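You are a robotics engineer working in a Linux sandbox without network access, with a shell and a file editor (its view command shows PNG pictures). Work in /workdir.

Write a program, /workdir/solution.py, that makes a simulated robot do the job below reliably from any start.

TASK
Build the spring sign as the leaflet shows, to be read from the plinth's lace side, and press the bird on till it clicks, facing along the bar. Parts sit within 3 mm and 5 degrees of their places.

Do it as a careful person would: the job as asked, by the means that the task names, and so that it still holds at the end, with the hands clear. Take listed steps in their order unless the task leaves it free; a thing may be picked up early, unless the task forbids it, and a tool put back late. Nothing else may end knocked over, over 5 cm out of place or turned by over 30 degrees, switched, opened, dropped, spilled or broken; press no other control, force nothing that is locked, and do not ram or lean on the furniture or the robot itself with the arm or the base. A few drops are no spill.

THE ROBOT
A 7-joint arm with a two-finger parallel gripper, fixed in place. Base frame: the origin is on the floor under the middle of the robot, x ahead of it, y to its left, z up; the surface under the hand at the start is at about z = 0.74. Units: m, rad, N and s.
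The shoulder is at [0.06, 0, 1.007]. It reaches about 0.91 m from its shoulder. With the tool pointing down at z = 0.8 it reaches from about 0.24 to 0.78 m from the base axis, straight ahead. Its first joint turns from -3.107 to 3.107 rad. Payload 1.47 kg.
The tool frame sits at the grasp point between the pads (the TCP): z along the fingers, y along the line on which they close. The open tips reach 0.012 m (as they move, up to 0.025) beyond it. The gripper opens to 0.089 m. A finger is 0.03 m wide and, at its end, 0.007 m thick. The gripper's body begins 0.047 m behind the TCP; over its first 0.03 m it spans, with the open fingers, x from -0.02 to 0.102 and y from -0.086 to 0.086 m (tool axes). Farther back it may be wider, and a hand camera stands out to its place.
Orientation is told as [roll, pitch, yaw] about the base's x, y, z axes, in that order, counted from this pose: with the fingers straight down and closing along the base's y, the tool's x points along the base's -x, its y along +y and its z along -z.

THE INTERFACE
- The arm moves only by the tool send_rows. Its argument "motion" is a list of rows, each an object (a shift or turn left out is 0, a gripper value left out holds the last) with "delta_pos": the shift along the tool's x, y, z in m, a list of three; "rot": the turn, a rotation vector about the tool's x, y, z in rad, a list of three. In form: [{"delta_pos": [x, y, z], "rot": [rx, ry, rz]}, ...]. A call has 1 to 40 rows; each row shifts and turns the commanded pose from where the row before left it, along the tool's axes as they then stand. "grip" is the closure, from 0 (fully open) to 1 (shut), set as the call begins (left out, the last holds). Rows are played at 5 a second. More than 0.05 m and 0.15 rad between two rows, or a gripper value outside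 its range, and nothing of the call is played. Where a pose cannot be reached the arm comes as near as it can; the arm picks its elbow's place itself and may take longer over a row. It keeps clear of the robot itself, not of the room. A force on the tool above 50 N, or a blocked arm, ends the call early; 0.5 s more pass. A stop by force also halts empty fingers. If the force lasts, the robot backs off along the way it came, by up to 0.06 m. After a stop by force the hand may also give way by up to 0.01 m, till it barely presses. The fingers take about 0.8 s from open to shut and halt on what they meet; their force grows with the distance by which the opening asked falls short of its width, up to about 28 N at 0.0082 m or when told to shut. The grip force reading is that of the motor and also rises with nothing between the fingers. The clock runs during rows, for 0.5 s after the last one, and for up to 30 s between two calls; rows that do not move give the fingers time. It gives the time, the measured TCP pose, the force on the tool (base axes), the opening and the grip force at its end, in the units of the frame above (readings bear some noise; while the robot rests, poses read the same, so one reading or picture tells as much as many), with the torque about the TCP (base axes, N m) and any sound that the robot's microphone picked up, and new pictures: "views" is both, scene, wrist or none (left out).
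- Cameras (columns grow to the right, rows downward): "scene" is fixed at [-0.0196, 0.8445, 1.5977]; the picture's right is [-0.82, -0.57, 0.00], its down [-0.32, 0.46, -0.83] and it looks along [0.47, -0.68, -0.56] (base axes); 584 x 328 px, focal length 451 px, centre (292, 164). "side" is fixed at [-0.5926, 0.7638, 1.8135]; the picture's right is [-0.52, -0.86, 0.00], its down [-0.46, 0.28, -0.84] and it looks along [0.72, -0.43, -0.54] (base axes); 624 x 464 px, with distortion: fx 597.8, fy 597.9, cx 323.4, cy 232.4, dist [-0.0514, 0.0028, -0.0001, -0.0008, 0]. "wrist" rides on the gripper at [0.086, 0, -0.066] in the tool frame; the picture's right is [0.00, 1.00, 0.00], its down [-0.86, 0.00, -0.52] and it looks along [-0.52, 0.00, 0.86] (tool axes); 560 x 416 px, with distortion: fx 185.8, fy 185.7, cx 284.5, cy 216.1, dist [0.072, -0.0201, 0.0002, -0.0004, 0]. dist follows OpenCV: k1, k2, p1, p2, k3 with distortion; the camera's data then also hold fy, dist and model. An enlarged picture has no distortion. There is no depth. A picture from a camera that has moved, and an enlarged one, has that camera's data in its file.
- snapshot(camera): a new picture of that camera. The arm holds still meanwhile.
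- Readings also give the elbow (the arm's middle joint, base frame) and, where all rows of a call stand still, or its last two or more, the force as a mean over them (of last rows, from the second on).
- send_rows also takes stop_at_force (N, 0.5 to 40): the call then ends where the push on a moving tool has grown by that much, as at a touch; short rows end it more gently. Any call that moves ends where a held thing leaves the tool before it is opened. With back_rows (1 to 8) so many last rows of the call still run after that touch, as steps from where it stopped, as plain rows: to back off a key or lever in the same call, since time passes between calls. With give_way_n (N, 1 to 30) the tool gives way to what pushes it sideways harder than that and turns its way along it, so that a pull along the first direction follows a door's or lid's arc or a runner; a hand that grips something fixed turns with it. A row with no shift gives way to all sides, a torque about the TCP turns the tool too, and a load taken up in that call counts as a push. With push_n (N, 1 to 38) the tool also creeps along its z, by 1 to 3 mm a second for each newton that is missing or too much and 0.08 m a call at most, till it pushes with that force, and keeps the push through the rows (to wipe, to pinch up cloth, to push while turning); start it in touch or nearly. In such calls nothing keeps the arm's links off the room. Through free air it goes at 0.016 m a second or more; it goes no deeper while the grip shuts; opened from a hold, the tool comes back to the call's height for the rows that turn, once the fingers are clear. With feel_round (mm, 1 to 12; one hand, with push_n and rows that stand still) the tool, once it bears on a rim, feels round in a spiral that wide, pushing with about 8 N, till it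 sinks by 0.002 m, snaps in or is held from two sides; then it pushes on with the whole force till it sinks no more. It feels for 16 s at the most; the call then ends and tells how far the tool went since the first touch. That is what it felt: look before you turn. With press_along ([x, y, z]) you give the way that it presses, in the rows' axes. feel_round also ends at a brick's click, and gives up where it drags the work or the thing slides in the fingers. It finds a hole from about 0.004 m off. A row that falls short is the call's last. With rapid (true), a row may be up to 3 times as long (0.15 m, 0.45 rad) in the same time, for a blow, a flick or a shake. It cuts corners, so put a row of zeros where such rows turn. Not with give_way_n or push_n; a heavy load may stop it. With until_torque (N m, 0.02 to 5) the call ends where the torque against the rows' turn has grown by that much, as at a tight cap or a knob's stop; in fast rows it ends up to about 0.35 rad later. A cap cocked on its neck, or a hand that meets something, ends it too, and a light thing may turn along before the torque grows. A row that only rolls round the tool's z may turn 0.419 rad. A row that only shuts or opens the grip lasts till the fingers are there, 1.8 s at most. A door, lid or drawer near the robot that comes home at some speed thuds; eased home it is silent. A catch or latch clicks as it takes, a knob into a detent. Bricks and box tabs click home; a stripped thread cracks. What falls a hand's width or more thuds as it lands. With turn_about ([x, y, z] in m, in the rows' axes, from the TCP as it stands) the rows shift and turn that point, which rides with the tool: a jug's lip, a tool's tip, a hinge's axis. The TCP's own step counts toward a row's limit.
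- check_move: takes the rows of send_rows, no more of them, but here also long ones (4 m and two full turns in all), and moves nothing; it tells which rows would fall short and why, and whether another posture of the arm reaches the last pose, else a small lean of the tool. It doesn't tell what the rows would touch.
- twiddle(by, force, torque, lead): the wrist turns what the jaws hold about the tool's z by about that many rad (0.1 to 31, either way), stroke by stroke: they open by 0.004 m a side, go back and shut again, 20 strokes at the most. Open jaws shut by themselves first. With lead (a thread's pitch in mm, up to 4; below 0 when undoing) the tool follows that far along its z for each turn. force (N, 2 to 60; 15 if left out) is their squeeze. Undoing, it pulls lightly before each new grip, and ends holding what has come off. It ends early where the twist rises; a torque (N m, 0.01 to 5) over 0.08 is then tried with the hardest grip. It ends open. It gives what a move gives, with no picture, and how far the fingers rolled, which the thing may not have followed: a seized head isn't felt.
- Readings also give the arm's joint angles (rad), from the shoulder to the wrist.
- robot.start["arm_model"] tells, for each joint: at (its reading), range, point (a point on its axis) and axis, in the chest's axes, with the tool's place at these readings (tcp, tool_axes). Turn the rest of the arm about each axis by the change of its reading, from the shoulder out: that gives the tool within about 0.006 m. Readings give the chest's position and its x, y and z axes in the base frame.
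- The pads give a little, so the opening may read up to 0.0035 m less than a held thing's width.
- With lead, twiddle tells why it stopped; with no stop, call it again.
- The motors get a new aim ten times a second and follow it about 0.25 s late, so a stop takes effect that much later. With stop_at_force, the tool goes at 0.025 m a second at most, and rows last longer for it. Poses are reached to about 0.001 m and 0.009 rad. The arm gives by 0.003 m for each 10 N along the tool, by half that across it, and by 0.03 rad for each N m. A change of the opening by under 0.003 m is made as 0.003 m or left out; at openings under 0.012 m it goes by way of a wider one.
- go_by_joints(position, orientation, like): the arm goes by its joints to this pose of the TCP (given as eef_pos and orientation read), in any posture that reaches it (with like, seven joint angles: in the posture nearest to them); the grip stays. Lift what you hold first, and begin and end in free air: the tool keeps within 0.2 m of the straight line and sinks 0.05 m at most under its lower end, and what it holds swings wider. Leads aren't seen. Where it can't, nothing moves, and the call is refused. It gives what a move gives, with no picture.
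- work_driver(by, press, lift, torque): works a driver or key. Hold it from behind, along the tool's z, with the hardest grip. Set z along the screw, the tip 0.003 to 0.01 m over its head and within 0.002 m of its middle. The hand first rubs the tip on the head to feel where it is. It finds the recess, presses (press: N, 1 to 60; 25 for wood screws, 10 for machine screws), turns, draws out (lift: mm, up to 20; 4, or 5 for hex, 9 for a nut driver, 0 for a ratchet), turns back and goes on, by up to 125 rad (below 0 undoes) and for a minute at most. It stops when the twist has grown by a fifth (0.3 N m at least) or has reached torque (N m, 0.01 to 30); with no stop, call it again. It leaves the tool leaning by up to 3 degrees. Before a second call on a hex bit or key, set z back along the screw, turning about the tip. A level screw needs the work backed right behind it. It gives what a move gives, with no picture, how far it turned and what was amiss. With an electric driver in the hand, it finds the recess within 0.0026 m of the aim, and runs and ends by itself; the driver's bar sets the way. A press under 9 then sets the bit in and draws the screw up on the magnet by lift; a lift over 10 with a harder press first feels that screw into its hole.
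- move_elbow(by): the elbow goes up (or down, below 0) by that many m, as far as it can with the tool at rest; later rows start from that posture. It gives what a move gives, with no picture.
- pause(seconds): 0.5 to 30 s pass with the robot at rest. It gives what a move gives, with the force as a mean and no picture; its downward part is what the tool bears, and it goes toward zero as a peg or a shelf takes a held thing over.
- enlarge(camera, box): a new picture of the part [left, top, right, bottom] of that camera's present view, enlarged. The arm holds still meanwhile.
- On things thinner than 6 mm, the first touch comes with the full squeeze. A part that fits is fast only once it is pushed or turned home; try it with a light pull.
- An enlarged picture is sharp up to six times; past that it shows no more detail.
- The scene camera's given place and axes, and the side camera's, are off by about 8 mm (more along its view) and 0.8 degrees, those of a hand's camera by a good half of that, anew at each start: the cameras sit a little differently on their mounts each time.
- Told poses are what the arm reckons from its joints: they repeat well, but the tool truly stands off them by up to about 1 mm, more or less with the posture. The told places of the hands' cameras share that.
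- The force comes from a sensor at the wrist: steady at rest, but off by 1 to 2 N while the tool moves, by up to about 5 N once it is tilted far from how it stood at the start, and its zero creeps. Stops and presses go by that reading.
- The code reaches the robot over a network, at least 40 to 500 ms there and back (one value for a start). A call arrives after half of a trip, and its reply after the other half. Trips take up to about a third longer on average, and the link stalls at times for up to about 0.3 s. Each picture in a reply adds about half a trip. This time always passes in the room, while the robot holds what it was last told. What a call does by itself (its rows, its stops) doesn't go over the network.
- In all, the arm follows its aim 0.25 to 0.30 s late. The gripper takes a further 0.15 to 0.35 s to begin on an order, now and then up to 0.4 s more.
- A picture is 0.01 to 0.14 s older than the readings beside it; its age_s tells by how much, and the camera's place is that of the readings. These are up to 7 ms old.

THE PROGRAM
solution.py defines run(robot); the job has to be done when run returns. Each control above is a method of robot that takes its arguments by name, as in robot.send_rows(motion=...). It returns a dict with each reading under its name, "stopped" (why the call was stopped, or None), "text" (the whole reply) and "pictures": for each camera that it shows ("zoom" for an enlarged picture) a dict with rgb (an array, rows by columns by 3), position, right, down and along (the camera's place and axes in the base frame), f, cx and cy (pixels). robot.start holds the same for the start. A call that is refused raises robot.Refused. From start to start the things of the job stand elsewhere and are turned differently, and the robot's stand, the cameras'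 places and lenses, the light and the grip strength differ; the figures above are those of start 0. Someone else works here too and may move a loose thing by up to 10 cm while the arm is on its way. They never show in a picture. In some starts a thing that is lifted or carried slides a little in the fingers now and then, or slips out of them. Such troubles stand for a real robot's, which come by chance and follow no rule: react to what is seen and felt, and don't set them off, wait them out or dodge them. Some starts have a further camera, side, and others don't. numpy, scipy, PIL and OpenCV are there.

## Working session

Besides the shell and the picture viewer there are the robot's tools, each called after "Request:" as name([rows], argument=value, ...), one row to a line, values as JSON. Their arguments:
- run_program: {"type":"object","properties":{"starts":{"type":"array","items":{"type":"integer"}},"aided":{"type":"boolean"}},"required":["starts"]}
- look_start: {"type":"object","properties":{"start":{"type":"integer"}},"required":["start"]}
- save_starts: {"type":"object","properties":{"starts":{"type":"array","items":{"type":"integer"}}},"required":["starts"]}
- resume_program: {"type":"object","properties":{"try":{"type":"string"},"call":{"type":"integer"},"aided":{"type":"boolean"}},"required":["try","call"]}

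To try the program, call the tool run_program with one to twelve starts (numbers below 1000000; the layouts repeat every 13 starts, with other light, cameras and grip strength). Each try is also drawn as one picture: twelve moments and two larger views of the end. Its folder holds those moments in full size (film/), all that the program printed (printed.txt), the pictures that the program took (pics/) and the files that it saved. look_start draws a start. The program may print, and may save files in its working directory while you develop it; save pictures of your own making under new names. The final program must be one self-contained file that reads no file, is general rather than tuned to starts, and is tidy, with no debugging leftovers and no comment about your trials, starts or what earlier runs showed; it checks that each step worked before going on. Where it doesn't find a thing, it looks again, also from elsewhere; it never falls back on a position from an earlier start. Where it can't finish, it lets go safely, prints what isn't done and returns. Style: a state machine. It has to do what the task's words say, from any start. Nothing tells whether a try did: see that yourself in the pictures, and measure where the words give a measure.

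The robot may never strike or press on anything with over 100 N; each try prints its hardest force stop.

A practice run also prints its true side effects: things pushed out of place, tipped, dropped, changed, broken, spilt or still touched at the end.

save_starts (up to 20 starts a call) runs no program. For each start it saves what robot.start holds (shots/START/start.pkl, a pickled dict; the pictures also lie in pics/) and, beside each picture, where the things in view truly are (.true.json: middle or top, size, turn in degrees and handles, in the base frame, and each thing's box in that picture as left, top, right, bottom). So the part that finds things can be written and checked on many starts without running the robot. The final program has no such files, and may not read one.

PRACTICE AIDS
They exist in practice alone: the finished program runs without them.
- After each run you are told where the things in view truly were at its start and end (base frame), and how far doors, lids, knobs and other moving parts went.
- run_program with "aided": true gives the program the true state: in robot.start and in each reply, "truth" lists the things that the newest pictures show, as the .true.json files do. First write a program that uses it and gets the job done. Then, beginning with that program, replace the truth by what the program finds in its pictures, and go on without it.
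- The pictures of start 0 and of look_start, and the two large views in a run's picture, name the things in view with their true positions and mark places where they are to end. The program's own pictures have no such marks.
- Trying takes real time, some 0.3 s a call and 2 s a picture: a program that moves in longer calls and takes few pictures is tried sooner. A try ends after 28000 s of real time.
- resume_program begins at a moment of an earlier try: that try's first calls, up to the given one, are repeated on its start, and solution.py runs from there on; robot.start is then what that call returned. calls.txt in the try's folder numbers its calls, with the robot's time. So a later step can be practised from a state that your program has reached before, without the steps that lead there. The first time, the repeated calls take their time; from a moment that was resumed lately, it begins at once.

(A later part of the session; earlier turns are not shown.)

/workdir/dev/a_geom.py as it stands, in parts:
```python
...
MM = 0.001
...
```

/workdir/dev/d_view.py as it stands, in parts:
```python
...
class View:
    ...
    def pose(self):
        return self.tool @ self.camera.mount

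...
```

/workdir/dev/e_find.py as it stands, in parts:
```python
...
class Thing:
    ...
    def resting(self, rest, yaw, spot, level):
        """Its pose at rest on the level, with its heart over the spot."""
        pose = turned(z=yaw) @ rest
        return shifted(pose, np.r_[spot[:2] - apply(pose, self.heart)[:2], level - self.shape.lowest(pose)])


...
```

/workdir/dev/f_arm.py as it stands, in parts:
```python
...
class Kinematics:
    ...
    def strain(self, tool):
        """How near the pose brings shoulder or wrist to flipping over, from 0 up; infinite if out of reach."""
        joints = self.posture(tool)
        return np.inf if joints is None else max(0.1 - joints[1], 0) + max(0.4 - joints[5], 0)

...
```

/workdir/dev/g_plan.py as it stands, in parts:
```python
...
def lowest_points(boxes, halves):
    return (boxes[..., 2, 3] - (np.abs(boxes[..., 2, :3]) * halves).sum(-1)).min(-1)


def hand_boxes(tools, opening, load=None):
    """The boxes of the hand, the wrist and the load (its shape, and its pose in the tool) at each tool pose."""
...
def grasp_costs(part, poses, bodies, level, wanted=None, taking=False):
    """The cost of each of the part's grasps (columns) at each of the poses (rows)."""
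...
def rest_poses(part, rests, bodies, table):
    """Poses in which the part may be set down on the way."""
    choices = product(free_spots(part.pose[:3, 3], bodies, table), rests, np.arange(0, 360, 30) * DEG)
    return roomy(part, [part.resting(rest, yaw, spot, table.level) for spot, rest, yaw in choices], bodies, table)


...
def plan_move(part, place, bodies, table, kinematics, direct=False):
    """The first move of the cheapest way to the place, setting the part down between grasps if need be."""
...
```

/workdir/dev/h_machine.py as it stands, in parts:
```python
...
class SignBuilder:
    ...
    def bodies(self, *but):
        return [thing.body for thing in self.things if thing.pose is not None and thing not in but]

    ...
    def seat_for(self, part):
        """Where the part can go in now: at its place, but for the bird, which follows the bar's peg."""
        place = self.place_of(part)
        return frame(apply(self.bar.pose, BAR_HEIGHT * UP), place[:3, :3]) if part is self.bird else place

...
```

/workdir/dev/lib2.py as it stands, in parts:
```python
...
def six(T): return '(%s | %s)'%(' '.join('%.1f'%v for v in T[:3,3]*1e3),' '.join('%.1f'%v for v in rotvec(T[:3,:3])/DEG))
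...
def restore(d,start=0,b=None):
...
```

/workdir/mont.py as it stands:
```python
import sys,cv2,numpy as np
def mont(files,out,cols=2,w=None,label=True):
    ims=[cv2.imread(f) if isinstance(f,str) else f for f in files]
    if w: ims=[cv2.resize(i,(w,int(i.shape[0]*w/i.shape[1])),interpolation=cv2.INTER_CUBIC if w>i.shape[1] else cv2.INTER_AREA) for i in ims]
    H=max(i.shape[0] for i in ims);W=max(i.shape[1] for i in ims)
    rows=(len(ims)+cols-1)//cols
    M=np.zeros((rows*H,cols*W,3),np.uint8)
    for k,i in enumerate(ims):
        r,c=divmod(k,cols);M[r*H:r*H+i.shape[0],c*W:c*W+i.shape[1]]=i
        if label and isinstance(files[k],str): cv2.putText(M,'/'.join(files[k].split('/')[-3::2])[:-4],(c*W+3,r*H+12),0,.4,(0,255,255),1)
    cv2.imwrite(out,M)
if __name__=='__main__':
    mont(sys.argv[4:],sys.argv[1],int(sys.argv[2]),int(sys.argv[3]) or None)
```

```bash
cd /workdir && cat dev/f_arm.py
```

```text
# ---------------------------------------------------------------- the arm

FINGERS_DOWN = np.diag([-1.0, 1.0, -1.0])
SHOULDER = np.array([0.06, 0.0, 1.007])
WRIST_REACH = 0.642
WRIST_HALF = np.array([0.09, 0.05, 0.055])


def tool_axes(heading, tilt=0.0):
    """The tool's axes with the camera toward the heading and the fingers tilted that way."""
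    return rot((0, 0, heading + np.pi)) @ FINGERS_DOWN @ rot((0, tilt, 0))


def lean_and_heading(tool):
    """The level turn that leans the tool from straight down, and its heading without that lean."""
    z = tool[:3, 2]
    lean = unit(np.cross(-UP, z)) * np.arccos(np.clip(-z[2], -1, 1))
    return lean, yaw_of(rot(-lean) @ tool[:3, :3])


def bearing_of(point):
    return np.arctan2(point[..., 1] - SHOULDER[1], point[..., 0] - SHOULDER[0])


def wrist_links(tools):
    """For each tool pose, about where the wrist's link lies (a frame) and how far its joint is from the shoulder."""
    z = tools[:, :3, 2]
    root = tools[:, :3, 3] - 0.247 * z
    inward = 0.85 * unit((SHOULDER - root) * (1, 1, 0)) - 0.5 * UP
    side = unit(inward - (inward * z).sum(1, keepdims=True) * z)
    links = np.tile(np.eye(4), (len(tools), 1, 1))
    links[:, :3] = np.stack([side, np.cross(z, side), z, root + 0.038 * side], -1)
    return links, np.linalg.norm(root + 0.076 * side - SHOULDER, axis=1)


class Kinematics:
    """The arm's joints, from the model that the robot gives."""

    def __init__(self, start):
        model, axes, origin = start["arm_model"], np.array(start["chest axes"]).T, start["chest position"]
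        self.zero, self.range = np.array(model["at"]), np.array(model["range"])
        self.points, self.axes = np.array(model["point"]) @ axes.T + origin, unit(np.array(model["axis"]) @ axes.T)
        self.tool = frame(axes @ model["tcp"] + origin,
                          Rotation.from_matrix(axes @ np.array(model["tool_axes"]).T).as_matrix())

    def forward(self, joints):
        T, points, axes = np.eye(4), [], []
        for point, axis, angle in zip(self.points, self.axes, joints - self.zero):
            points.append(apply(T, point))
            axes.append(T[:3, :3] @ axis)
            R = rot(axis * angle)
            T = T @ frame(point - R @ point, R)
        return T @ self.tool, np.array(points), np.array(axes)

    def elbow(self, joints):
        return self.forward(joints)[1][3]

    def solve(self, tool, joints):
        """Joint angles near the given ones that reach the pose, or None."""
        joints = np.array(joints, float)
        low, high = self.range[:, 0] + 0.04, self.range[:, 1] - 0.04
        for _ in range(60):
            T, points, axes = self.forward(joints)
            error = np.r_[tool[:3, 3] - T[:3, 3], 0.3 * rotvec(tool[:3, :3] @ T[:3, :3].T)]
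            if np.linalg.norm(error) < 0.3 * MM:
                return joints
            J = np.r_[np.cross(axes, T[:3, 3] - points).T, 0.3 * axes.T]
            ease = np.where((joints < low + 0.01) | (joints > high - 0.01), 0.01, [1, 1, 0.3, 1, 1, 1, 1])
            step = ease * (J.T @ np.linalg.solve(J * ease @ J.T + 1e-4 * np.eye(6), error))
            joints = np.clip(joints + step * min(1, 0.3 / np.abs(step).max()), low, high)
        return None

    def posture(self, tool):
        """Joint angles for the pose with the elbow up, or None."""
        bearing = bearing_of(tool[:3, 3])
        roll = wrap(bearing - lean_and_heading(tool)[1])
        return self.solve(tool, [bearing, 0.3, 0, 1.5, 0, 1.2, np.clip(roll, -2.9, 2.9)])

    def strain(self, tool):
        """How near the pose brings shoulder or wrist to flipping over, from 0 up; infinite if out of reach."""
        joints = self.posture(tool)
        return np.inf if joints is None else max(0.1 - joints[1], 0) + max(0.4 - joints[5], 0)

    def can_follow(self, poses, joints):
        for pose in poses:
            before, joints = joints, self.solve(pose, joints)
            if joints is None or np.abs(joints - before).max() > 0.7:
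                return False
        return True


class Trouble(Exception):
    """A step didn't go as it should."""


class Arm:
    """The robot's calls, in terms of tool poses in the base frame."""

    def __init__(self, robot):
        self.robot, self.kinematics, self.clicks = robot, Kinematics(robot.start), 0
        self.take(robot.start)
        self.camera = Camera(robot.start["pictures"]["wrist"], self.tool)

    def take(self, reply):
        axes = Rotation.from_euler("xyz", reply["orientation"]).as_matrix() @ FINGERS_DOWN
        self.tool, self.joints = frame(reply["eef_pos"], axes), np.array(reply["joint angles"])
        self.opening = reply["grip_width"]
        self.force, self.torque = np.array(reply["wrist_force"]), np.array(reply["wrist_torque"])
        self.stopped, self.told = reply.get("stopped") or "", reply.get("text", "")
        heard = [line for line in self.told.splitlines() if line.startswith("heard")]
        self.clicks += any(sound in line for line in heard for sound in ("snap", "click"))

    def send(self, rows, **options):
        """Play the rows.  Any stop is trouble, but for a touch that was asked for."""
        self.take(self.robot.send_rows(motion=rows, **options))
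        if "left the tool" in self.stopped or self.stopped and not {"stop_at_force", "push_n"} & set(options):
            raise Trouble(self.stopped.split(";")[0])

    def follow(self, poses, **options):
        """Pass through the poses, a row for each, till a touch ends the move."""
        steps = [inv(a) @ b for a, b in zip([self.tool, *poses], poses)]
        rows = [{"delta_pos": step[:3, 3].tolist(), "rot": rotvec(step[:3, :3]).tolist()} for step in steps]
        for first in range(0, len(rows), 40):
            self.send(rows[first:first + 40], **options)
            if self.stopped:
                break

    def glide(self, goal, pace=20 * MM, **options):
        """Go straight to the pose, by that much a row at most."""
        distance, angle = apart(self.tool, goal)
        count = int(max(distance / pace, angle / 0.1)) + 1
        self.follow([blend(self.tool, goal, (k + 1) / count) for k in range(count)], **options)

    def touch(self, goal, force, pace=4 * MM):
        """Go straight toward the pose.  True if the tool met something on the way."""
        self.glide(goal, pace, stop_at_force=force)
        return bool(self.stopped)

    def settle(self, goal, points=np.zeros((1, 3)), tolerance=0.5 * MM):
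        """Correct the pose till those points of the tool are where the goal has them."""
        for attempt in range(6):
            miss = np.linalg.norm((apply(self.tool, points) - apply(goal, points)) * (1, 1, 0.3), axis=1).max()
            if miss < tolerance * (1 + 0.1 * attempt) and apart(self.tool, goal)[1] < 0.012:
                break
            self.glide(goal if attempt < 2 else blend(self.tool, goal, 0.6), 10 * MM)

    def open_to(self, opening):
        self.send([{}], grip=float(np.clip(1 - opening / FULL_OPENING, 0, 1)))

    def wait(self, seconds=0.5):
        self.take(self.robot.pause(seconds=seconds))

    def twist(self):
        """How far the joints are from the usual posture for this pose, and that posture."""
        usual = self.kinematics.posture(self.tool)
        return (0.0, None) if usual is None else (np.abs(usual - self.joints)[:6].max(), usual)

    def elbow_up(self):
        """Bring the elbow back over the arm if it has swung out."""
        twist, usual = self.twist()
        if twist and np.linalg.norm(self.kinematics.elbow(usual) - self.kinematics.elbow(self.joints)) > 0.07:
            self.take(self.robot.move_elbow(by=0.3))

    def unwind(self):
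        """In free air, bring all joints back to the usual posture."""
        self.elbow_up()
        twist, usual = self.twist()
        if twist > 0.4:
            angles = Rotation.from_matrix(self.tool[:3, :3] @ FINGERS_DOWN).as_euler("xyz")
            with suppress(self.robot.Refused):
                self.take(self.robot.go_by_joints(position=self.tool[:3, 3].tolist(), orientation=angles.tolist(),
                                                  like=usual.tolist()))
            self.wait()

    def press(self, force, rows=5, **options):
        """Push straight down with that force."""
        self.send([{}] * rows, push_n=force, press_along=(-self.tool[2, :3]).tolist(), **options)

    def wipe(self, shift, force):
        """Draw the tool along by the shift while it pushes down, till it slides off or something stands in the way."""
        strokes, idle, height = int(np.linalg.norm(shift) / (20 * MM)) + 1, self.force, self.tool[2, 3]
        for _ in range(strokes):
            self.glide(shifted(self.tool, shift / strokes), 5 * MM, push_n=force, press_along=(-self.tool[2, :3]).tolist())
            note("wiped", None, self.tool, self.force)
            if np.linalg.norm((self.force - idle)[:2]) > 2 * force or self.tool[2, 3] < height - 9 * MM:
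                break

    def bear_down(self, upright, depth):
        """Aim that much deeper, and take back the sideways drift from the upright pose that a load brings."""
        self.glide(raised(upright, self.tool[2, 3] - depth - upright[2, 3]))

    def ease_off(self, upright, idle):
        """Draw back till the tool bears about the idle force again."""
        for _ in range(25):
            if self.force[2] - idle[2] < 2.5:
                break
            self.bear_down(upright, -2.5 * MM)

    def look(self, points=None):
        """A picture from where the hand is: the whole view, or enlarged round the points."""
        size = self.camera.size
        corner, span = np.zeros(2), size
        if points is not None:
            U = np.clip(self.camera.pixels(self.tool, points), 0, size)
            span = size * np.clip(((np.ptp(U, axis=0) + 12) / size).max(), 1 / 5, 1)
            corner = np.clip((U.min(0) + U.max(0) - span) / 2, 0, size - span)
        reply = self.robot.enlarge(camera="wrist", box=[int(v) for v in (*corner, *(corner + span))])
        return View(reply["pictures"]["zoom"], self.tool, self.opening, self.camera)
```

```bash
cd /workdir && cat > dev/t39.py <<'E'
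exec(open('dev/lib2.py').read())
S=pickle.load(open('runs/033_start56/states.pkl','rb'))
for c in (134,253,274,297):
    b=restore(S[c][1],56);p=b.part;K=b.arm.kinematics;bodies=b.bodies(p)
    print(c,S[c][0],six(p.pose))
    tk=grasp_costs(p,[p.pose],bodies,b.level,taking=True)[0]
    nominal=p.resting(p.rests[3] if p.pose[2,0]<0 else p.rests[4],0,p.pose[:3,3],b.level)
    m=plan_move(p,b.seat_for(p),bodies,b.table,K)
    tk2=grasp_costs(p,[m.end],bodies,b.level,taking=True)[0]
    stops=rest_poses(p,p.rests[:1],bodies,b.table);up=grasp_costs(p,stops,bodies,b.level).min(0)
    for g in np.flatnonzero(np.isfinite(up)&(np.isfinite(tk)|np.isfinite(tk2))):
        G=p.grasps[g]
        print('   g',g,G.width,'here %.2f'%tk[g],'low %.1f'%((lowest_points(*hand_boxes([p.pose@G.entry],G.width))[0]-b.level)/MM),'strain %.2f'%K.strain(p.pose@G.entry),'| at stop %.2f'%tk2[g],'strain %.2f'%K.strain(m.end@G.entry),'up %.2f'%up[g])
E
python3 dev/t39.py
```

```text
134 APPROACH (520.5 -172.2 761.4 | -70.6 70.6 68.3)
   g 72 0.012 here inf low -0.7 strain 0.00 | at stop 0.91 strain 0.00 up 0.48
   g 336 0.012 here inf low 0.7 strain 0.00 | at stop 0.65 strain 0.00 up 0.32
   g 338 0.012 here inf low 0.4 strain 0.00 | at stop 0.54 strain 0.00 up 0.43
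   g 340 0.012 here inf low 0.4 strain 0.00 | at stop 0.44 strain 0.00 up 0.55
   g 341 0.012 here inf low 0.4 strain 0.00 | at stop 0.44 strain 0.00 up 0.55
   g 343 0.012 here inf low 0.3 strain 0.00 | at stop 0.36 strain 0.00 up 0.69
253 APPROACH (394.9 -344.7 761.7 | -47.8 82.5 45.9)
   g 72 0.012 here inf low -0.4 strain 0.00 | at stop 0.91 strain 0.00 up 0.48
   g 336 0.012 here inf low 1.0 strain 0.00 | at stop 0.65 strain 0.00 up 0.32
   g 338 0.012 here inf low 0.6 strain 0.00 | at stop 0.54 strain 0.00 up 0.43
   g 340 0.012 here inf low 0.7 strain 0.00 | at stop 0.44 strain 0.00 up 0.55
   g 341 0.012 here inf low 0.7 strain 0.00 | at stop 0.44 strain 0.00 up 0.55
   g 343 0.012 here inf low 0.6 strain 0.00 | at stop 0.36 strain 0.00 up 0.69
274 APPROACH (394.8 -345.2 761.7 | -47.8 82.5 45.9)
   g 72 0.012 here inf low -0.5 strain 0.00 | at stop 0.91 strain 0.00 up 0.48
   g 336 0.012 here inf low 0.9 strain 0.00 | at stop 0.65 strain 0.00 up 0.32
   g 338 0.012 here inf low 0.6 strain 0.00 | at stop 0.54 strain 0.00 up 0.43
   g 340 0.012 here inf low 0.7 strain 0.00 | at stop 0.44 strain 0.00 up 0.55
   g 341 0.012 here inf low 0.7 strain 0.00 | at stop 0.44 strain 0.00 up 0.55
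   g 343 0.012 here inf low 0.5 strain 0.00 | at stop 0.36 strain 0.00 up 0.69
297 APPROACH (395.1 -344.8 762.2 | -48.0 82.4 45.9)
   g 0 0.012 here inf low -284.4 strain 0.00 | at stop 0.95 strain 0.00 up 0.41
   g 1 0.012 here inf low -284.4 strain 0.00 | at stop 0.95 strain 0.00 up 0.41
   g 2 0.012 here inf low -276.5 strain 0.00 | at stop 0.85 strain 0.00 up 0.35
   g 3 0.012 here inf low -276.5 strain 0.00 | at stop 0.85 strain 0.00 up 0.35
   g 4 0.012 here inf low -267.5 strain 0.00 | at stop 0.75 strain 0.00 up 0.30
   g 5 0.012 here inf low -267.5 strain 0.00 | at stop 0.75 strain 0.00 up 0.30
   g 6 0.012 here inf low -254.3 strain 0.00 | at stop 0.65 strain 0.00 up 0.25
   g 7 0.012 here inf low -254.3 strain 0.00 | at stop 0.65 strain 0.00 up 0.25
   g 8 0.012 here inf low -238.2 strain 0.00 | at stop 0.55 strain 0.00 up 0.20
   g 9 0.012 here inf low -238.2 strain 0.00 | at stop 0.55 strain 0.00 up 0.20
   g 10 0.012 here inf low -220.3 strain 0.00 | at stop 0.46 strain 0.00 up 0.16
   g 11 0.012 here inf low -220.3 strain 0.00 | at stop 0.46 strain 0.00 up 0.16
   g 12 0.012 here inf low -200.3 strain 0.00 | at stop 0.36 strain 0.00 up 0.12
   g 13 0.012 here inf low -200.3 strain 0.00 | at stop 0.36 strain 0.00 up 0.12
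   g 14 0.012 here inf low -178.3 strain 0.00 | at stop 0.27 strain 0.00 up 0.09
   g 15 0.012 here inf low -178.3 strain 0.00 | at stop 0.27 strain 0.00 up 0.09
   g 16 0.012 here inf low -154.2 strain 0.00 | at stop 0.18 strain 0.00 up 0.06
   g 17 0.012 here inf low -154.2 strain 0.00 | at stop 0.18 strain 0.00 up 0.06
   g 18 0.012 here inf low -128.3 strain 0.00 | at stop 0.09 strain 0.00 up 0.03
   g 19 0.012 here inf low -128.3 strain 0.00 | at stop 0.09 strain 0.00 up 0.03
   g 20 0.012 here inf low -100.8 strain 0.00 | at stop 0.00 strain 0.00 up 0.00
   g 21 0.012 here inf low -100.8 strain 0.00 | at stop 0.00 strain 0.00 up 0.00
   g 22 0.012 here inf low -77.8 strain 0.00 | at stop 0.03 strain 0.00 up 0.03
   g 23 0.012 here inf low -85.6 strain 0.00 | at stop 0.03 strain 0.00 up 0.03
   g 24 0.012 here inf low -57.4 strain 0.00 | at stop 0.06 strain 0.00 up 0.06
   g 25 0.012 here inf low -78.9 strain 0.00 | at stop 0.06 strain 0.00 up 0.06
   g 26 0.012 here inf low -36.0 strain 0.00 | at stop 0.09 strain 0.00 up 0.09
   g 27 0.012 here inf low -71.4 strain 0.00 | at stop 0.09 strain 0.00 up 0.09
   g 28 0.012 here inf low -13.9 strain 0.00 | at stop 0.12 strain 0.00 up 0.12
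   g 29 0.012 here inf low -63.2 strain 0.00 | at stop 0.12 strain 0.00 up 0.12
   g 30 0.012 here inf low -2.1 strain 0.00 | at stop 0.16 strain 0.00 up 0.16
   g 31 0.012 here inf low -54.4 strain 0.00 | at stop 0.16 strain 0.00 up 0.16
   g 32 0.012 here inf low -2.9 strain 0.00 | at stop 0.20 strain 0.00 up 0.20
   g 33 0.012 here inf low -44.8 strain 0.00 | at stop 0.20 strain 0.00 up 0.20
   g 34 0.012 here inf low -4.5 strain 0.00 | at stop 0.25 strain 0.00 up 0.25
   g 35 0.012 here inf low -35.7 strain 0.00 | at stop 0.25 strain 0.00 up 0.25
   g 36 0.012 here inf low -4.8 strain 0.00 | at stop 0.30 strain 0.00 up 0.30
   g 37 0.012 here inf low -25.0 strain 0.00 | at stop 0.30 strain 0.00 up 0.30
   g 38 0.012 here inf low -5.0 strain 0.00 | at stop 0.35 strain 0.00 up 0.35
   g 39 0.012 here inf low -14.1 strain 0.00 | at stop 0.35 strain 0.00 up 0.35
   g 40 0.012 here inf low -5.3 strain 0.00 | at stop 0.41 strain 0.00 up 0.41
   g 41 0.012 here inf low -5.3 strain 0.00 | at stop 0.41 strain 0.00 up 0.41
   g 42 0.012 here inf low -289.8 strain 0.00 | at stop 1.25 strain 0.00 up 0.70
   g 43 0.012 here inf low -289.8 strain 0.00 | at stop 1.25 strain 0.00 up 0.70
   g 44 0.012 here inf low -282.0 strain 0.00 | at stop 1.15 strain 0.00 up 0.65
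   g 45 0.012 here inf low -282.0 strain 0.00 | at stop 1.15 strain 0.00 up 0.65
   g 46 0.012 here inf low -271.2 strain 0.00 | at stop 1.05 strain 0.00 up 0.59
   g 47 0.012 here inf low -271.2 strain 0.00 | at stop 1.05 strain 0.00 up 0.59
   g 48 0.012 here inf low -258.3 strain 0.00 | at stop 0.96 strain 0.00 up 0.55
   g 49 0.012 here inf low -258.3 strain 0.00 | at stop 0.96 strain 0.00 up 0.55
   g 50 0.012 here inf low -242.8 strain 0.00 | at stop 0.86 strain 0.00 up 0.51
   g 51 0.012 here inf low -242.8 strain 0.00 | at stop 0.86 strain 0.00 up 0.51
   g 52 0.012 here inf low -224.9 strain 0.00 | at stop 0.78 strain 0.00 up 0.48
   g 53 0.012 here inf low -224.9 strain 0.00 | at stop 0.78 strain 0.00 up 0.48
   g 54 0.012 here inf low -204.6 strain 0.00 | at stop 0.69 strain 0.00 up 0.45
   g 55 0.012 here inf low -204.6 strain 0.00 | at stop 0.69 strain 0.00 up 0.45
   g 56 0.012 here inf low -182.2 strain 0.00 | at stop 0.61 strain 0.00 up 0.43
   g 57 0.012 here inf low -182.2 strain 0.00 | at stop 0.61 strain 0.00 up 0.43
   g 58 0.012 here inf low -157.5 strain 0.00 | at stop 0.53 strain 0.00 up 0.41
   g 59 0.012 here inf low -157.5 strain 0.00 | at stop 0.53 strain 0.00 up 0.41
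   g 60 0.012 here inf low -130.9 strain 0.00 | at stop 0.46 strain 0.00 up 0.40
   g 61 0.012 here inf low -130.9 strain 0.00 | at stop 0.46 strain 0.00 up 0.40
   g 62 0.012 here inf low -102.4 strain 0.00 | at stop 0.40 strain 0.00 up 0.40
   g 63 0.012 here inf low -102.4 strain 0.00 | at stop 0.40 strain 0.00 up 0.40
   g 64 0.012 here inf low -78.3 strain 0.00 | at stop 0.40 strain 0.00 up 0.40
   g 65 0.012 here inf low -85.6 strain 0.00 | at stop 0.40 strain 0.00 up 0.40
   g 66 0.012 here inf low -56.9 strain 0.00 | at stop 0.41 strain 0.00 up 0.41
   g 67 0.012 here inf low -78.2 strain 0.00 | at stop 0.41 strain 0.00 up 0.41
   g 68 0.012 here inf low -34.6 strain 0.00 | at stop 0.43 strain 0.00 up 0.43
   g 69 0.012 here inf low -70.1 strain 0.00 | at stop 0.43 strain 0.00 up 0.43
   g 70 0.012 here inf low -11.9 strain 0.00 | at stop 0.45 strain 0.00 up 0.45
   g 71 0.012 here inf low -61.5 strain 0.00 | at stop 0.45 strain 0.00 up 0.45
   g 72 0.012 here inf low -0.0 strain 0.00 | at stop 0.48 strain 0.00 up 0.48
   g 73 0.012 here inf low -52.3 strain 0.00 | at stop 0.48 strain 0.00 up 0.48
   g 74 0.012 here inf low -0.8 strain 0.00 | at stop 0.51 strain 0.00 up 0.51
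   g 75 0.012 here inf low -42.7 strain 0.00 | at stop 0.51 strain 0.00 up 0.51
   g 76 0.012 here inf low -1.4 strain 0.00 | at stop 0.55 strain 0.00 up 0.55
   g 77 0.012 here inf low -32.6 strain 0.00 | at stop 0.55 strain 0.00 up 0.55
   g 78 0.012 here inf low -2.0 strain 0.00 | at stop 0.59 strain 0.00 up 0.59
   g 79 0.012 here inf low -22.2 strain 0.00 | at stop 0.59 strain 0.00 up 0.59
   g 80 0.012 here inf low -2.1 strain 0.00 | at stop 0.65 strain 0.00 up 0.65
   g 81 0.012 here inf low -11.2 strain 0.00 | at stop 0.65 strain 0.00 up 0.65
   g 82 0.012 here inf low -2.4 strain 0.00 | at stop 0.70 strain 0.00 up 0.70
   g 83 0.012 here inf low -2.4 strain 0.00 | at stop 0.70 strain 0.00 up 0.70
   g 84 0.042 here inf low -100.0 strain inf | at stop 1.32 strain 0.00 up 0.80
   g 85 0.042 here inf low -100.0 strain 0.00 | at stop 1.32 strain 0.00 up 0.80
   g 86 0.042 here inf low -98.6 strain inf | at stop 1.23 strain 0.05 up 0.75
   g 87 0.042 here inf low -98.6 strain 0.00 | at stop 1.23 strain 0.05 up 0.75
   g 88 0.042 here inf low -97.8 strain inf | at stop 1.11 strain 0.16 up 0.69
   g 89 0.042 here inf low -97.8 strain 0.00 | at stop 1.11 strain 0.16 up 0.69
   g 90 0.042 here inf low -97.6 strain inf | at stop 0.96 strain 0.24 up 0.65
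   g 91 0.042 here inf low -97.6 strain 0.00 | at stop 0.96 strain 0.24 up 0.65
   g 92 0.042 here inf low -97.6 strain inf | at stop 0.77 strain 0.27 up 0.61
   g 93 0.042 here inf low -97.6 strain 0.00 | at stop 0.77 strain 0.27 up 0.61
   g 94 0.042 here inf low -98.0 strain inf | at stop 0.58 strain 0.26 up 0.58
   g 95 0.042 here inf low -98.0 strain 0.00 | at stop 0.58 strain 0.26 up 0.58
   g 96 0.042 here inf low -98.5 strain inf | at stop 0.55 strain 0.19 up 0.55
   g 97 0.042 here inf low -98.5 strain 0.00 | at stop 0.55 strain 0.19 up 0.55
   g 98 0.042 here inf low -99.2 strain inf | at stop 0.53 strain 0.08 up 0.53
   g 99 0.042 here inf low -99.2 strain 0.00 | at stop 0.53 strain 0.08 up 0.53
   g 100 0.042 here inf low -100.0 strain inf | at stop 0.51 strain 0.00 up 0.51
   g 101 0.042 here inf low -100.0 strain 0.00 | at stop 0.51 strain 0.00 up 0.51
   g 102 0.042 here inf low -100.9 strain inf | at stop 0.50 strain 0.00 up 0.50
   g 103 0.042 here inf low -100.9 strain 0.00 | at stop 0.50 strain 0.00 up 0.50
   g 104 0.042 here inf low -101.9 strain inf | at stop 0.50 strain 0.00 up 0.50
   g 105 0.042 here inf low -101.9 strain 0.00 | at stop 0.50 strain 0.00 up 0.50
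   g 106 0.042 here inf low -102.9 strain inf | at stop 0.67 strain 0.00 up 0.50
   g 107 0.042 here inf low -102.9 strain 0.00 | at stop 0.67 strain 0.00 up 0.50
   g 108 0.042 here inf low -104.0 strain 0.00 | at stop 0.84 strain 0.00 up 0.51
   g 109 0.042 here inf low -104.0 strain 0.00 | at stop 0.84 strain 0.00 up 0.51
   g 110 0.042 here inf low -105.1 strain 0.00 | at stop 1.01 strain 0.00 up 0.53
   g 111 0.042 here inf low -105.1 strain 0.00 | at stop 1.01 strain 0.00 up 0.53
   g 112 0.042 here inf low -106.3 strain 0.00 | at stop 1.19 strain 0.00 up 0.55
   g 113 0.042 here inf low -106.3 strain 0.00 | at stop 1.19 strain 0.00 up 0.55
   g 114 0.042 here inf low -107.5 strain 0.00 | at stop 1.37 strain 0.00 up 0.58
   g 115 0.042 here inf low -107.5 strain 0.00 | at stop 1.37 strain 0.00 up 0.58
   g 116 0.042 here inf low -108.8 strain 0.00 | at stop 1.55 strain 0.00 up 0.61
   g 117 0.042 here inf low -108.8 strain 0.00 | at stop 1.55 strain 0.00 up 0.61
   g 118 0.042 here inf low -110.2 strain 0.00 | at stop 1.73 strain 0.00 up 0.65
   g 119 0.042 here inf low -110.2 strain 0.00 | at stop 1.73 strain 0.00 up 0.65
   g 120 0.042 here inf low -111.5 strain 0.00 | at stop 1.90 strain 0.00 up 0.69
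   g 121 0.042 here inf low -111.5 strain 0.00 | at stop 1.90 strain 0.00 up 0.69
   g 126 0.012 here inf low -277.1 strain 0.00 | at stop 2.33 strain 0.00 up 2.10
   g 127 0.012 here inf low -296.4 strain 0.00 | at stop 2.97 strain 0.00 up 2.10
   g 128 0.012 here inf low -296.4 strain 0.00 | at stop 2.97 strain 0.00 up 2.10
   g 129 0.012 here inf low -277.1 strain 0.00 | at stop 2.33 strain 0.00 up 2.10
   g 130 0.012 here inf low -270.9 strain 0.00 | at stop 2.23 strain 0.00 up 2.04
   g 131 0.012 here inf low -287.4 strain 0.00 | at stop 2.87 strain 0.00 up 2.04
   g 132 0.012 here inf low -287.4 strain 0.00 | at stop 2.87 strain 0.00 up 2.04
   g 133 0.012 here inf low -270.9 strain 0.00 | at stop 2.23 strain 0.00 up 2.04
   g 134 0.012 here inf low -261.5 strain 0.00 | at stop 2.13 strain 0.00 up 1.99
   g 135 0.012 here inf low -275.7 strain 0.00 | at stop 2.77 strain 0.00 up 1.99
   g 136 0.012 here inf low -275.7 strain 0.00 | at stop 2.77 strain 0.00 up 1.99
   g 137 0.012 here inf low -261.5 strain 0.00 | at stop 2.13 strain 0.00 up 1.99
   g 138 0.012 here inf low -249.7 strain 0.00 | at stop 2.04 strain 0.00 up 1.95
   g 139 0.012 here inf low -262.0 strain 0.00 | at stop 2.68 strain 0.00 up 1.95
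   g 140 0.012 here inf low -262.0 strain 0.00 | at stop 2.68 strain 0.00 up 1.95
   g 141 0.012 here inf low -249.7 strain 0.00 | at stop 2.04 strain 0.00 up 1.95
   g 142 0.012 here inf low -235.3 strain 0.00 | at stop 1.94 strain 0.00 up 1.91
   g 143 0.012 here inf low -246.0 strain 0.00 | at stop 2.59 strain 0.00 up 1.91
   g 144 0.012 here inf low -246.0 strain 0.00 | at stop 2.59 strain 0.00 up 1.91
   g 145 0.012 here inf low -235.3 strain 0.00 | at stop 1.94 strain 0.00 up 1.91
   g 146 0.012 here inf low -218.3 strain 0.00 | at stop 1.88 strain 0.00 up 1.87
   g 147 0.012 here inf low -227.7 strain 0.00 | at stop 2.50 strain 0.00 up 1.87
   g 148 0.012 here inf low -227.7 strain 0.00 | at stop 2.50 strain 0.00 up 1.87
   g 149 0.012 here inf low -218.3 strain 0.00 | at stop 1.88 strain 0.00 up 1.87
   g 150 0.012 here inf low -198.9 strain 0.00 | at stop 1.86 strain 0.00 up 1.85
   g 151 0.012 here inf low -207.2 strain 0.00 | at stop 2.42 strain 0.00 up 1.85
   g 152 0.012 here inf low -207.2 strain 0.00 | at stop 2.42 strain 0.00 up 1.85
   g 153 0.012 here inf low -198.9 strain 0.00 | at stop 1.86 strain 0.00 up 1.85
   g 154 0.012 here inf low -177.3 strain 0.00 | at stop 1.84 strain 0.00 up 1.82
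   g 155 0.012 here inf low -184.6 strain 0.00 | at stop 2.34 strain 0.00 up 1.82
   g 156 0.012 here inf low -184.6 strain 0.00 | at stop 2.34 strain 0.00 up 1.82
   g 157 0.012 here inf low -177.3 strain 0.00 | at stop 1.84 strain 0.00 up 1.82
   g 158 0.012 here inf low -153.5 strain 0.00 | at stop 1.82 strain 0.00 up 1.81
   g 159 0.012 here inf low -159.8 strain 0.00 | at stop 2.26 strain 0.00 up 1.81
   g 160 0.012 here inf low -159.8 strain 0.00 | at stop 2.26 strain 0.00 up 1.81
   g 161 0.012 here inf low -153.5 strain 0.00 | at stop 1.82 strain 0.00 up 1.81
   g 162 0.012 here inf low -127.9 strain 0.00 | at stop 1.81 strain 0.00 up 1.80
   g 163 0.012 here inf low -133.1 strain 0.00 | at stop 2.20 strain 0.00 up 1.80
   g 164 0.012 here inf low -133.1 strain 0.00 | at stop 2.20 strain 0.00 up 1.80
   g 165 0.012 here inf low -127.9 strain 0.00 | at stop 1.81 strain 0.00 up 1.80
   g 166 0.012 here inf low -100.5 strain 0.00 | at stop 1.81 strain 0.00 up 1.80
   g 167 0.012 here inf low -104.6 strain 0.00 | at stop 2.13 strain 0.00 up 1.80
   g 168 0.012 here inf low -104.6 strain 0.00 | at stop 2.13 strain 0.00 up 1.80
   g 169 0.012 here inf low -100.5 strain 0.00 | at stop 1.81 strain 0.00 up 1.80
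   g 170 0.012 here inf low -77.4 strain 0.00 | at stop 1.81 strain 0.00 up 1.80
   g 171 0.012 here inf low -80.4 strain 0.00 | at stop 2.08 strain 0.00 up 1.80
   g 172 0.012 here inf low -85.5 strain 0.00 | at stop 2.08 strain 0.00 up 1.80
   g 173 0.012 here inf low -85.9 strain 0.00 | at stop 1.81 strain 0.00 up 1.80
   g 174 0.012 here inf low -57.2 strain 0.00 | at stop 1.82 strain 0.02 up 1.81
   g 175 0.012 here inf low -58.5 strain 0.00 | at stop 2.03 strain 0.00 up 1.81
   g 176 0.012 here inf low -78.4 strain 0.00 | at stop 2.03 strain 0.00 up 1.81
   g 177 0.012 here inf low -78.8 strain 0.00 | at stop 1.82 strain 0.02 up 1.81
   g 178 0.012 here inf low -36.3 strain 0.00 | at stop 1.84 strain 0.02 up 1.82
   g 179 0.012 here inf low -35.6 strain 0.00 | at stop 1.99 strain 0.00 up 1.82
   g 180 0.012 here inf low -70.6 strain 0.00 | at stop 1.99 strain 0.00 up 1.82
   g 181 0.012 here inf low -71.0 strain 0.00 | at stop 1.84 strain 0.02 up 1.82
   g 182 0.012 here inf low -15.2 strain 0.00 | at stop 1.86 strain 0.00 up 1.85
   g 183 0.012 here inf low -12.1 strain 0.00 | at stop 1.96 strain 0.00 up 1.85
   g 184 0.012 here inf low -62.4 strain 0.00 | at stop 1.96 strain 0.00 up 1.85
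   g 185 0.012 here inf low -62.8 strain 0.00 | at stop 1.86 strain 0.00 up 1.85
   g 186 0.012 here inf low -0.9 strain 0.00 | at stop 1.88 strain 0.00 up 1.87
   g 187 0.012 here inf low -0.7 strain 0.00 | at stop 1.93 strain 0.00 up 1.87
   g 188 0.012 here inf low -53.5 strain 0.00 | at stop 1.93 strain 0.00 up 1.87
   g 189 0.012 here inf low -53.9 strain 0.00 | at stop 1.88 strain 0.00 up 1.87
   g 190 0.012 here inf low -1.8 strain 0.00 | at stop 1.92 strain 0.00 up 1.91
   g 191 0.012 here inf low -1.6 strain 0.00 | at stop 1.92 strain 0.00 up 1.91
   g 192 0.012 here inf low -44.1 strain 0.00 | at stop 1.92 strain 0.00 up 1.91
   g 193 0.012 here inf low -44.5 strain 0.00 | at stop 1.92 strain 0.00 up 1.91
   g 194 0.012 here inf low -2.6 strain 0.00 | at stop 1.96 strain 0.00 up 1.95
   g 195 0.012 here inf low -2.4 strain 0.00 | at stop 1.96 strain 0.00 up 1.95
   g 196 0.012 here inf low -34.3 strain 0.00 | at stop 1.96 strain 0.00 up 1.95
   g 197 0.012 here inf low -34.7 strain 0.00 | at stop 1.96 strain 0.00 up 1.95
   g 198 0.012 here inf low -3.3 strain 0.00 | at stop 2.00 strain 0.00 up 1.99
   g 199 0.012 here inf low -3.1 strain 0.00 | at stop 2.00 strain 0.00 up 1.99
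   g 200 0.012 here inf low -24.2 strain 0.00 | at stop 2.00 strain 0.00 up 1.99
   g 201 0.012 here inf low -24.5 strain 0.00 | at stop 2.00 strain 0.00 up 1.99
   g 202 0.012 here inf low -3.6 strain 0.00 | at stop 2.05 strain 0.00 up 2.04
   g 203 0.012 here inf low -3.4 strain 0.00 | at stop 2.05 strain 0.00 up 2.04
   g 204 0.012 here inf low -13.4 strain 0.00 | at stop 2.05 strain 0.00 up 2.04
   g 205 0.012 here inf low -13.8 strain 0.00 | at stop 2.05 strain 0.00 up 2.04
   g 206 0.012 here inf low -4.0 strain 0.00 | at stop 2.11 strain 0.00 up 2.10
   g 207 0.012 here inf low -3.8 strain 0.00 | at stop 2.11 strain 0.00 up 2.10
   g 208 0.012 here inf low -3.8 strain 0.00 | at stop 2.11 strain 0.00 up 2.10
   g 209 0.012 here inf low -4.0 strain 0.00 | at stop 2.11 strain 0.00 up 2.10
   g 210 0.042 here inf low -146.4 strain inf | at stop 2.52 strain 0.00 up 2.20
   g 213 0.042 here inf low -146.4 strain 0.00 | at stop 2.52 strain 0.00 up 2.20
   g 214 0.042 here inf low -146.3 strain inf | at stop 2.42 strain 0.00 up 2.14
   g 215 0.042 here inf low -61.7 strain inf | at stop 2.74 strain 1.16 up 2.14
   g 216 0.042 here inf low -61.7 strain 0.00 | at stop 2.74 strain 1.17 up 2.14
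   g 217 0.042 here inf low -146.3 strain 0.00 | at stop 2.42 strain 0.00 up 2.14
   g 218 0.042 here inf low -146.7 strain inf | at stop 2.29 strain 0.00 up 2.09
   g 219 0.042 here inf low -59.8 strain inf | at stop 2.63 strain 0.98 up 2.09
   g 220 0.042 here inf low -59.8 strain 0.00 | at stop 2.63 strain 0.98 up 2.09
   g 221 0.042 here inf low -146.7 strain 0.00 | at stop 2.29 strain 0.00 up 2.09
   g 222 0.042 here inf low -147.5 strain inf | at stop 2.14 strain 0.00 up 2.05
   g 223 0.042 here inf low -58.4 strain inf | at stop 2.50 strain 0.81 up 2.05
   g 224 0.042 here inf low -58.4 strain 0.00 | at stop 2.50 strain 0.81 up 2.05
   g 225 0.042 here inf low -147.5 strain 0.00 | at stop 2.14 strain 0.00 up 2.05
   g 226 0.042 here inf low -148.6 strain inf | at stop 2.02 strain 0.02 up 2.01
   g 227 0.042 here inf low -57.3 strain 0.00 | at stop 2.32 strain 0.64 up 2.01
   g 228 0.042 here inf low -57.3 strain 0.00 | at stop 2.32 strain 0.64 up 2.01
   g 229 0.042 here inf low -148.6 strain 0.00 | at stop 2.02 strain 0.02 up 2.01
   g 230 0.042 here inf low -149.9 strain inf | at stop 1.98 strain 0.01 up 1.97
   g 231 0.042 here inf low -56.6 strain inf | at stop 2.11 strain 0.48 up 1.97
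   g 232 0.042 here inf low -56.6 strain 0.00 | at stop 2.11 strain 0.48 up 1.97
   g 233 0.042 here inf low -149.9 strain 0.00 | at stop 1.98 strain 0.01 up 1.97
   g 234 0.042 here inf low -151.3 strain inf | at stop 1.96 strain 0.00 up 1.95
   g 235 0.042 here inf low -56.2 strain inf | at stop 1.96 strain 0.33 up 1.95
   g 236 0.042 here inf low -56.2 strain 0.00 | at stop 1.96 strain 0.32 up 1.95
   g 237 0.042 here inf low -151.3 strain 0.00 | at stop 1.96 strain 0.00 up 1.95
   g 238 0.042 here inf low -152.8 strain inf | at stop 1.94 strain 0.00 up 1.92
   g 239 0.042 here inf low -55.9 strain inf | at stop 1.94 strain 0.19 up 1.92
   g 240 0.042 here inf low -55.9 strain 0.00 | at stop 1.94 strain 0.18 up 1.92
   g 241 0.042 here inf low -152.8 strain 0.00 | at stop 1.94 strain 0.00 up 1.92
   g 242 0.042 here inf low -154.3 strain inf | at stop 1.92 strain 0.00 up 1.91
   g 243 0.042 here inf low -55.8 strain inf | at stop 1.92 strain 0.05 up 1.91
   g 244 0.042 here inf low -55.8 strain 0.00 | at stop 1.92 strain 0.04 up 1.91
   g 245 0.042 here inf low -154.3 strain 0.00 | at stop 1.92 strain 0.00 up 1.91
   g 246 0.042 here inf low -155.9 strain inf | at stop 1.91 strain 0.00 up 1.90
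   g 247 0.042 here inf low -55.9 strain inf | at stop 1.91 strain 0.00 up 1.90
   g 248 0.042 here inf low -55.9 strain 0.00 | at stop 1.91 strain 0.00 up 1.90
   g 249 0.042 here inf low -155.9 strain 0.00 | at stop 1.91 strain 0.00 up 1.90
   g 250 0.042 here inf low -157.4 strain inf | at stop 2.03 strain 0.00 up 1.90
   g 251 0.042 here inf low -56.2 strain inf | at stop 1.91 strain 0.00 up 1.90
   g 252 0.042 here inf low -56.2 strain 0.00 | at stop 1.91 strain 0.00 up 1.90
   g 253 0.042 here inf low -157.4 strain 0.00 | at stop 2.03 strain 0.00 up 1.90
   g 254 0.042 here inf low -159.0 strain inf | at stop 2.19 strain 0.00 up 1.90
   g 255 0.042 here inf low -56.5 strain inf | at stop 1.96 strain 0.00 up 1.90
   g 256 0.042 here inf low -56.5 strain 0.00 | at stop 1.96 strain 0.00 up 1.90
   g 257 0.042 here inf low -159.0 strain 0.00 | at stop 2.19 strain 0.00 up 1.90
   g 258 0.042 here inf low -160.5 strain 0.00 | at stop 2.36 strain 0.00 up 1.91
   g 259 0.042 here inf low -56.9 strain 0.00 | at stop 2.12 strain 0.00 up 1.91
   g 260 0.042 here inf low -56.9 strain 0.00 | at stop 2.12 strain 0.00 up 1.91
   g 261 0.042 here inf low -160.5 strain 0.00 | at stop 2.36 strain 0.00 up 1.91
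   g 262 0.042 here inf low -162.0 strain 0.00 | at stop 2.53 strain 0.00 up 1.92
   g 263 0.042 here inf low -57.5 strain 0.00 | at stop 2.30 strain 0.00 up 1.92
   g 264 0.042 here inf low -57.5 strain 0.00 | at stop 2.30 strain 0.00 up 1.92
   g 265 0.042 here inf low -162.0 strain 0.00 | at stop 2.53 strain 0.00 up 1.92
   g 266 0.042 here inf low -163.4 strain 0.00 | at stop 2.71 strain 0.00 up 1.95
   g 267 0.042 here inf low -58.3 strain 0.00 | at stop 2.47 strain 0.00 up 1.95
   g 268 0.042 here inf low -58.3 strain 0.00 | at stop 2.47 strain 0.00 up 1.95
   g 269 0.042 here inf low -163.4 strain 0.00 | at stop 2.71 strain 0.00 up 1.95
   g 270 0.042 here inf low -164.9 strain 0.00 | at stop 2.88 strain 0.00 up 1.97
   g 271 0.042 here inf low -59.2 strain 0.00 | at stop 2.65 strain 0.00 up 1.97
   g 272 0.042 here inf low -59.2 strain 0.00 | at stop 2.65 strain 0.00 up 1.97
   g 273 0.042 here inf low -164.9 strain 0.00 | at stop 2.88 strain 0.00 up 1.97
   g 274 0.042 here inf low -166.3 strain 0.00 | at stop 3.06 strain 0.00 up 2.01
   g 275 0.042 here inf low -60.2 strain 0.00 | at stop 2.83 strain 0.00 up 2.01
   g 276 0.042 here inf low -60.2 strain 0.00 | at stop 2.83 strain 0.00 up 2.01
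   g 277 0.042 here inf low -166.3 strain 0.00 | at stop 3.06 strain 0.00 up 2.01
   g 278 0.042 here inf low -167.6 strain 0.00 | at stop 3.24 strain 0.00 up 2.05
   g 279 0.042 here inf low -61.4 strain 0.00 | at stop 3.00 strain 0.00 up 2.05
   g 280 0.042 here inf low -61.4 strain 0.00 | at stop 3.00 strain 0.00 up 2.05
   g 281 0.042 here inf low -167.6 strain 0.00 | at stop 3.24 strain 0.00 up 2.05
   g 283 0.042 here inf low -62.8 strain 0.00 | at stop 3.18 strain 0.00 up 2.09
   g 284 0.042 here inf low -62.8 strain 0.00 | at stop 3.18 strain 0.00 up 2.09
   g 287 0.042 here inf low -64.4 strain 0.00 | at stop 3.35 strain 0.00 up 2.14
   g 288 0.042 here inf low -64.4 strain 0.00 | at stop 3.35 strain 0.00 up 2.14
   g 295 0.044 here inf low -102.0 strain 0.00 | at stop 1.16 strain 0.00 up 0.86
   g 297 0.044 here inf low -99.5 strain 0.00 | at stop 1.10 strain 0.00 up 0.80
   g 298 0.044 here inf low -97.9 strain inf | at stop 1.01 strain 0.10 up 0.75
   g 299 0.044 here inf low -97.9 strain 0.00 | at stop 1.01 strain 0.10 up 0.75
   g 300 0.044 here inf low -96.9 strain inf | at stop 0.89 strain 0.23 up 0.70
   g 301 0.044 here inf low -96.9 strain 0.00 | at stop 0.89 strain 0.23 up 0.70
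   g 302 0.044 here inf low -96.4 strain inf | at stop 0.76 strain 0.32 up 0.65
   g 303 0.044 here inf low -96.4 strain 0.00 | at stop 0.76 strain 0.32 up 0.65
   g 326 0.044 here inf low -104.9 strain 0.00 | at stop 1.59 strain 0.00 up 0.65
   g 327 0.044 here inf low -104.9 strain 0.00 | at stop 1.59 strain 0.00 up 0.65
   g 328 0.044 here inf low -106.2 strain 0.00 | at stop 1.78 strain 0.00 up 0.70
   g 329 0.044 here inf low -106.2 strain 0.00 | at stop 1.78 strain 0.00 up 0.70
   g 330 0.044 here inf low -107.5 strain 0.00 | at stop 1.97 strain 0.00 up 0.75
   g 331 0.044 here inf low -107.5 strain 0.00 | at stop 1.97 strain 0.00 up 0.75
   g 336 0.012 here 0.68 low 1.4 strain 0.00 | at stop 0.32 strain 0.00 up 0.32
   g 337 0.012 here inf low -40.5 strain 0.00 | at stop 0.32 strain 0.00 up 0.32
   g 338 0.012 here inf low 1.0 strain 0.00 | at stop 0.43 strain 0.00 up 0.43
   g 339 0.012 here inf low -19.2 strain 0.00 | at stop 0.43 strain 0.00 up 0.43
   g 340 0.012 here inf low 1.1 strain 0.00 | at stop 0.55 strain 0.00 up 0.55
   g 341 0.012 here inf low 1.1 strain 0.00 | at stop 0.55 strain 0.00 up 0.55
   g 343 0.012 here inf low 0.9 strain 0.00 | at stop 0.69 strain 0.00 up 0.69
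   g 362 0.044 here inf low -103.5 strain 0.00 | at stop 1.55 strain 0.00 up 0.76
   g 363 0.044 here inf low -103.5 strain 0.00 | at stop 1.55 strain 0.00 up 0.76
   g 364 0.044 here inf low -104.7 strain 0.00 | at stop 1.75 strain 0.00 up 0.81
   g 365 0.044 here inf low -104.7 strain 0.00 | at stop 1.75 strain 0.00 up 0.81
   g 366 0.044 here inf low -106.0 strain 0.00 | at stop 1.95 strain 0.00 up 0.87
   g 367 0.044 here inf low -106.0 strain 0.00 | at stop 1.95 strain 0.00 up 0.87
   g 368 0.044 here inf low -107.3 strain 0.00 | at stop 2.54 strain 0.00 up 0.92
   g 369 0.044 here inf low -107.3 strain 0.00 | at stop 2.54 strain 0.00 up 0.92
   g 428 0.012 here inf low -242.4 strain 0.00 | at stop 0.68 strain 0.00 up 0.32
   g 429 0.012 here inf low -242.4 strain 0.00 | at stop 0.68 strain 0.00 up 0.32
   g 430 0.012 here inf low -271.8 strain 0.00 | at stop 0.89 strain 0.00 up 0.43
   g 431 0.012 here inf low -271.8 strain 0.00 | at stop 0.89 strain 0.00 up 0.43
   g 432 0.012 here inf low -290.8 strain 0.00 | at stop 1.11 strain 0.00 up 0.55
   g 433 0.012 here inf low -290.8 strain 0.00 | at stop 1.11 strain 0.00 up 0.55
   g 434 0.012 here inf low -299.5 strain 0.00 | at stop 1.32 strain 0.00 up 0.69
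   g 454 0.044 here inf low -96.4 strain inf | at stop 0.85 strain 0.35 up 0.76
   g 455 0.044 here inf low -96.4 strain 0.00 | at stop 0.85 strain 0.35 up 0.76
   g 456 0.044 here inf low -96.5 strain inf | at stop 1.03 strain 0.30 up 0.81
   g 457 0.044 here inf low -96.5 strain 0.00 | at stop 1.03 strain 0.30 up 0.81
   g 458 0.044 here inf low -96.9 strain inf | at stop 1.19 strain 0.19 up 0.87
   g 459 0.044 here inf low -96.9 strain 0.00 | at stop 1.19 strain 0.19 up 0.87
   g 460 0.044 here inf low -97.8 strain inf | at stop 1.31 strain 0.08 up 0.92
   g 461 0.044 here inf low -97.8 strain 0.00 | at stop 1.31 strain 0.08 up 0.92
   g 463 0.044 here inf low -99.3 strain 0.00 | at stop 1.40 strain 0.00 up 0.98
   g 465 0.044 here inf low -101.8 strain 0.00 | at stop 1.47 strain 0.00 up 1.05
   g 467 0.044 here inf low -105.6 strain 0.00 | at stop 1.47 strain 0.00 up 1.10
   g 469 0.044 here inf low -110.9 strain 0.00 | at stop 1.45 strain 0.00 up 1.15
   g 510 0.042 here inf low -106.1 strain inf | at stop 2.27 strain 0.00 up 1.72
   g 511 0.042 here inf low -106.1 strain 0.00 | at stop 2.27 strain 0.00 up 1.72
```

```bash
cd /workdir && for s in 58 59 62; do echo == $s; ./nt 033 $s '' 190 | grep -B5 -A1 "plinth isn't" | head -24; done
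```

```text
== 58
1090 c488 lined right post: off (0.2 -0.2 -0.4 | 0.2 0.2 -0.1)
1091 c489 sunk right post: off (0.5 -0.5 16.1 | 0.1 0.2 -0.2) F [0.5 0.4 0.4] touch5  
1092 c490 felt right post: off (0.9 -1.9 15.9 | -0.2 -0.4 0.1) F [-0.1  0.3  7. ]  
1102 c495 hold right post: sup 0.95 w 11.7 d (-3.7 -0.6 2.1 | -0.3 2.1 0) #93
1102 c495 base right post: 0.41 (0.6 0.8 -0.2 | 0 0 -0.4)
1102 c495 trouble right post: LINE_UP the plinth isn't where it was at (660.2 -174.9 904.5 | -75.9 105.0 39.7) from (661.1 -171.6 897.5 | -75.3 105.2 39.8) w 11.7
1104 c499 hold right post: sup 0.99 w 11.7 d (-0.2 0.1 0 | 0 0.1 0) #94
== 59
1064 c474 hover right post: sup 0.87 like 0.81 d (-0.5 -0.6 -0.5 | 0 0 0) #87
1067 c482 closed right post: w 11.9 err (0.2 -0.4 -0.1 | -0.1 -0.2 -0.2) F [ 0.3 -0.4 -1.2] q [ 0.7  1.  -0.2  1.1 -0.3  1.3  2.2]
1068 c485 hold right post: sup 1.00 w 11.9 d (0.1 0.8 0.1 | 0.5 0.3 0) #88
1072 c488 hold right post: sup 0.97 w 11.9 d (0.3 0.1 0 | 0 -0.1 0.1) #89
1073 c488 base right post: 0.43 (2.4 0.3 0 | 0 0 0.1)
1073 c488 trouble right post: LINE_UP the plinth isn't where it was at (656.1 -174.5 898.4 | -72.7 100.7 41.6) from (632.8 271.2 822.6 | 118.3 -103.6 31.2) w 11.9
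1075 c492 hold right post: sup 0.99 w 11.9 d (0 0 0 | 0 0.1 0) #90
== 62
513 c295 hover right post: sup 0.91 like 0.81 d (-0.2 0.1 0.2 | 0.1 0 0) #61
516 c301 closed right post: w 11.9 err (-0.1 0.7 -0.4 | -0.1 0.3 0.1) F [-1.3  0.  -3. ] q [ 0.7  0.5  0.2  2.2 -1.1  1.3  2.8]
518 c304 hold right post: sup 0.99 w 11.9 d (0 -0.4 -0.2 | -0.4 0.8 0.2) #62
522 c307 hold right post: sup 1.00 w 11.9 d (0.1 0.3 0.1 | 0 -0.1 0.1) #63
524 c307 base right post: 0.56 (0.4 0.7 -0.4 | 0 0 -0.5)
524 c307 trouble right post: LINE_UP the plinth isn't where it was at (658.3 -171.8 914.0 | -89.1 125.3 25.2) from (430.9 150.9 817.8 | 116.7 -67.5 67.9) w 11.9
527 c311 hold right post: sup 1.00 w 11.9 d (0 0.1 0 | 0 0 0) #64
```

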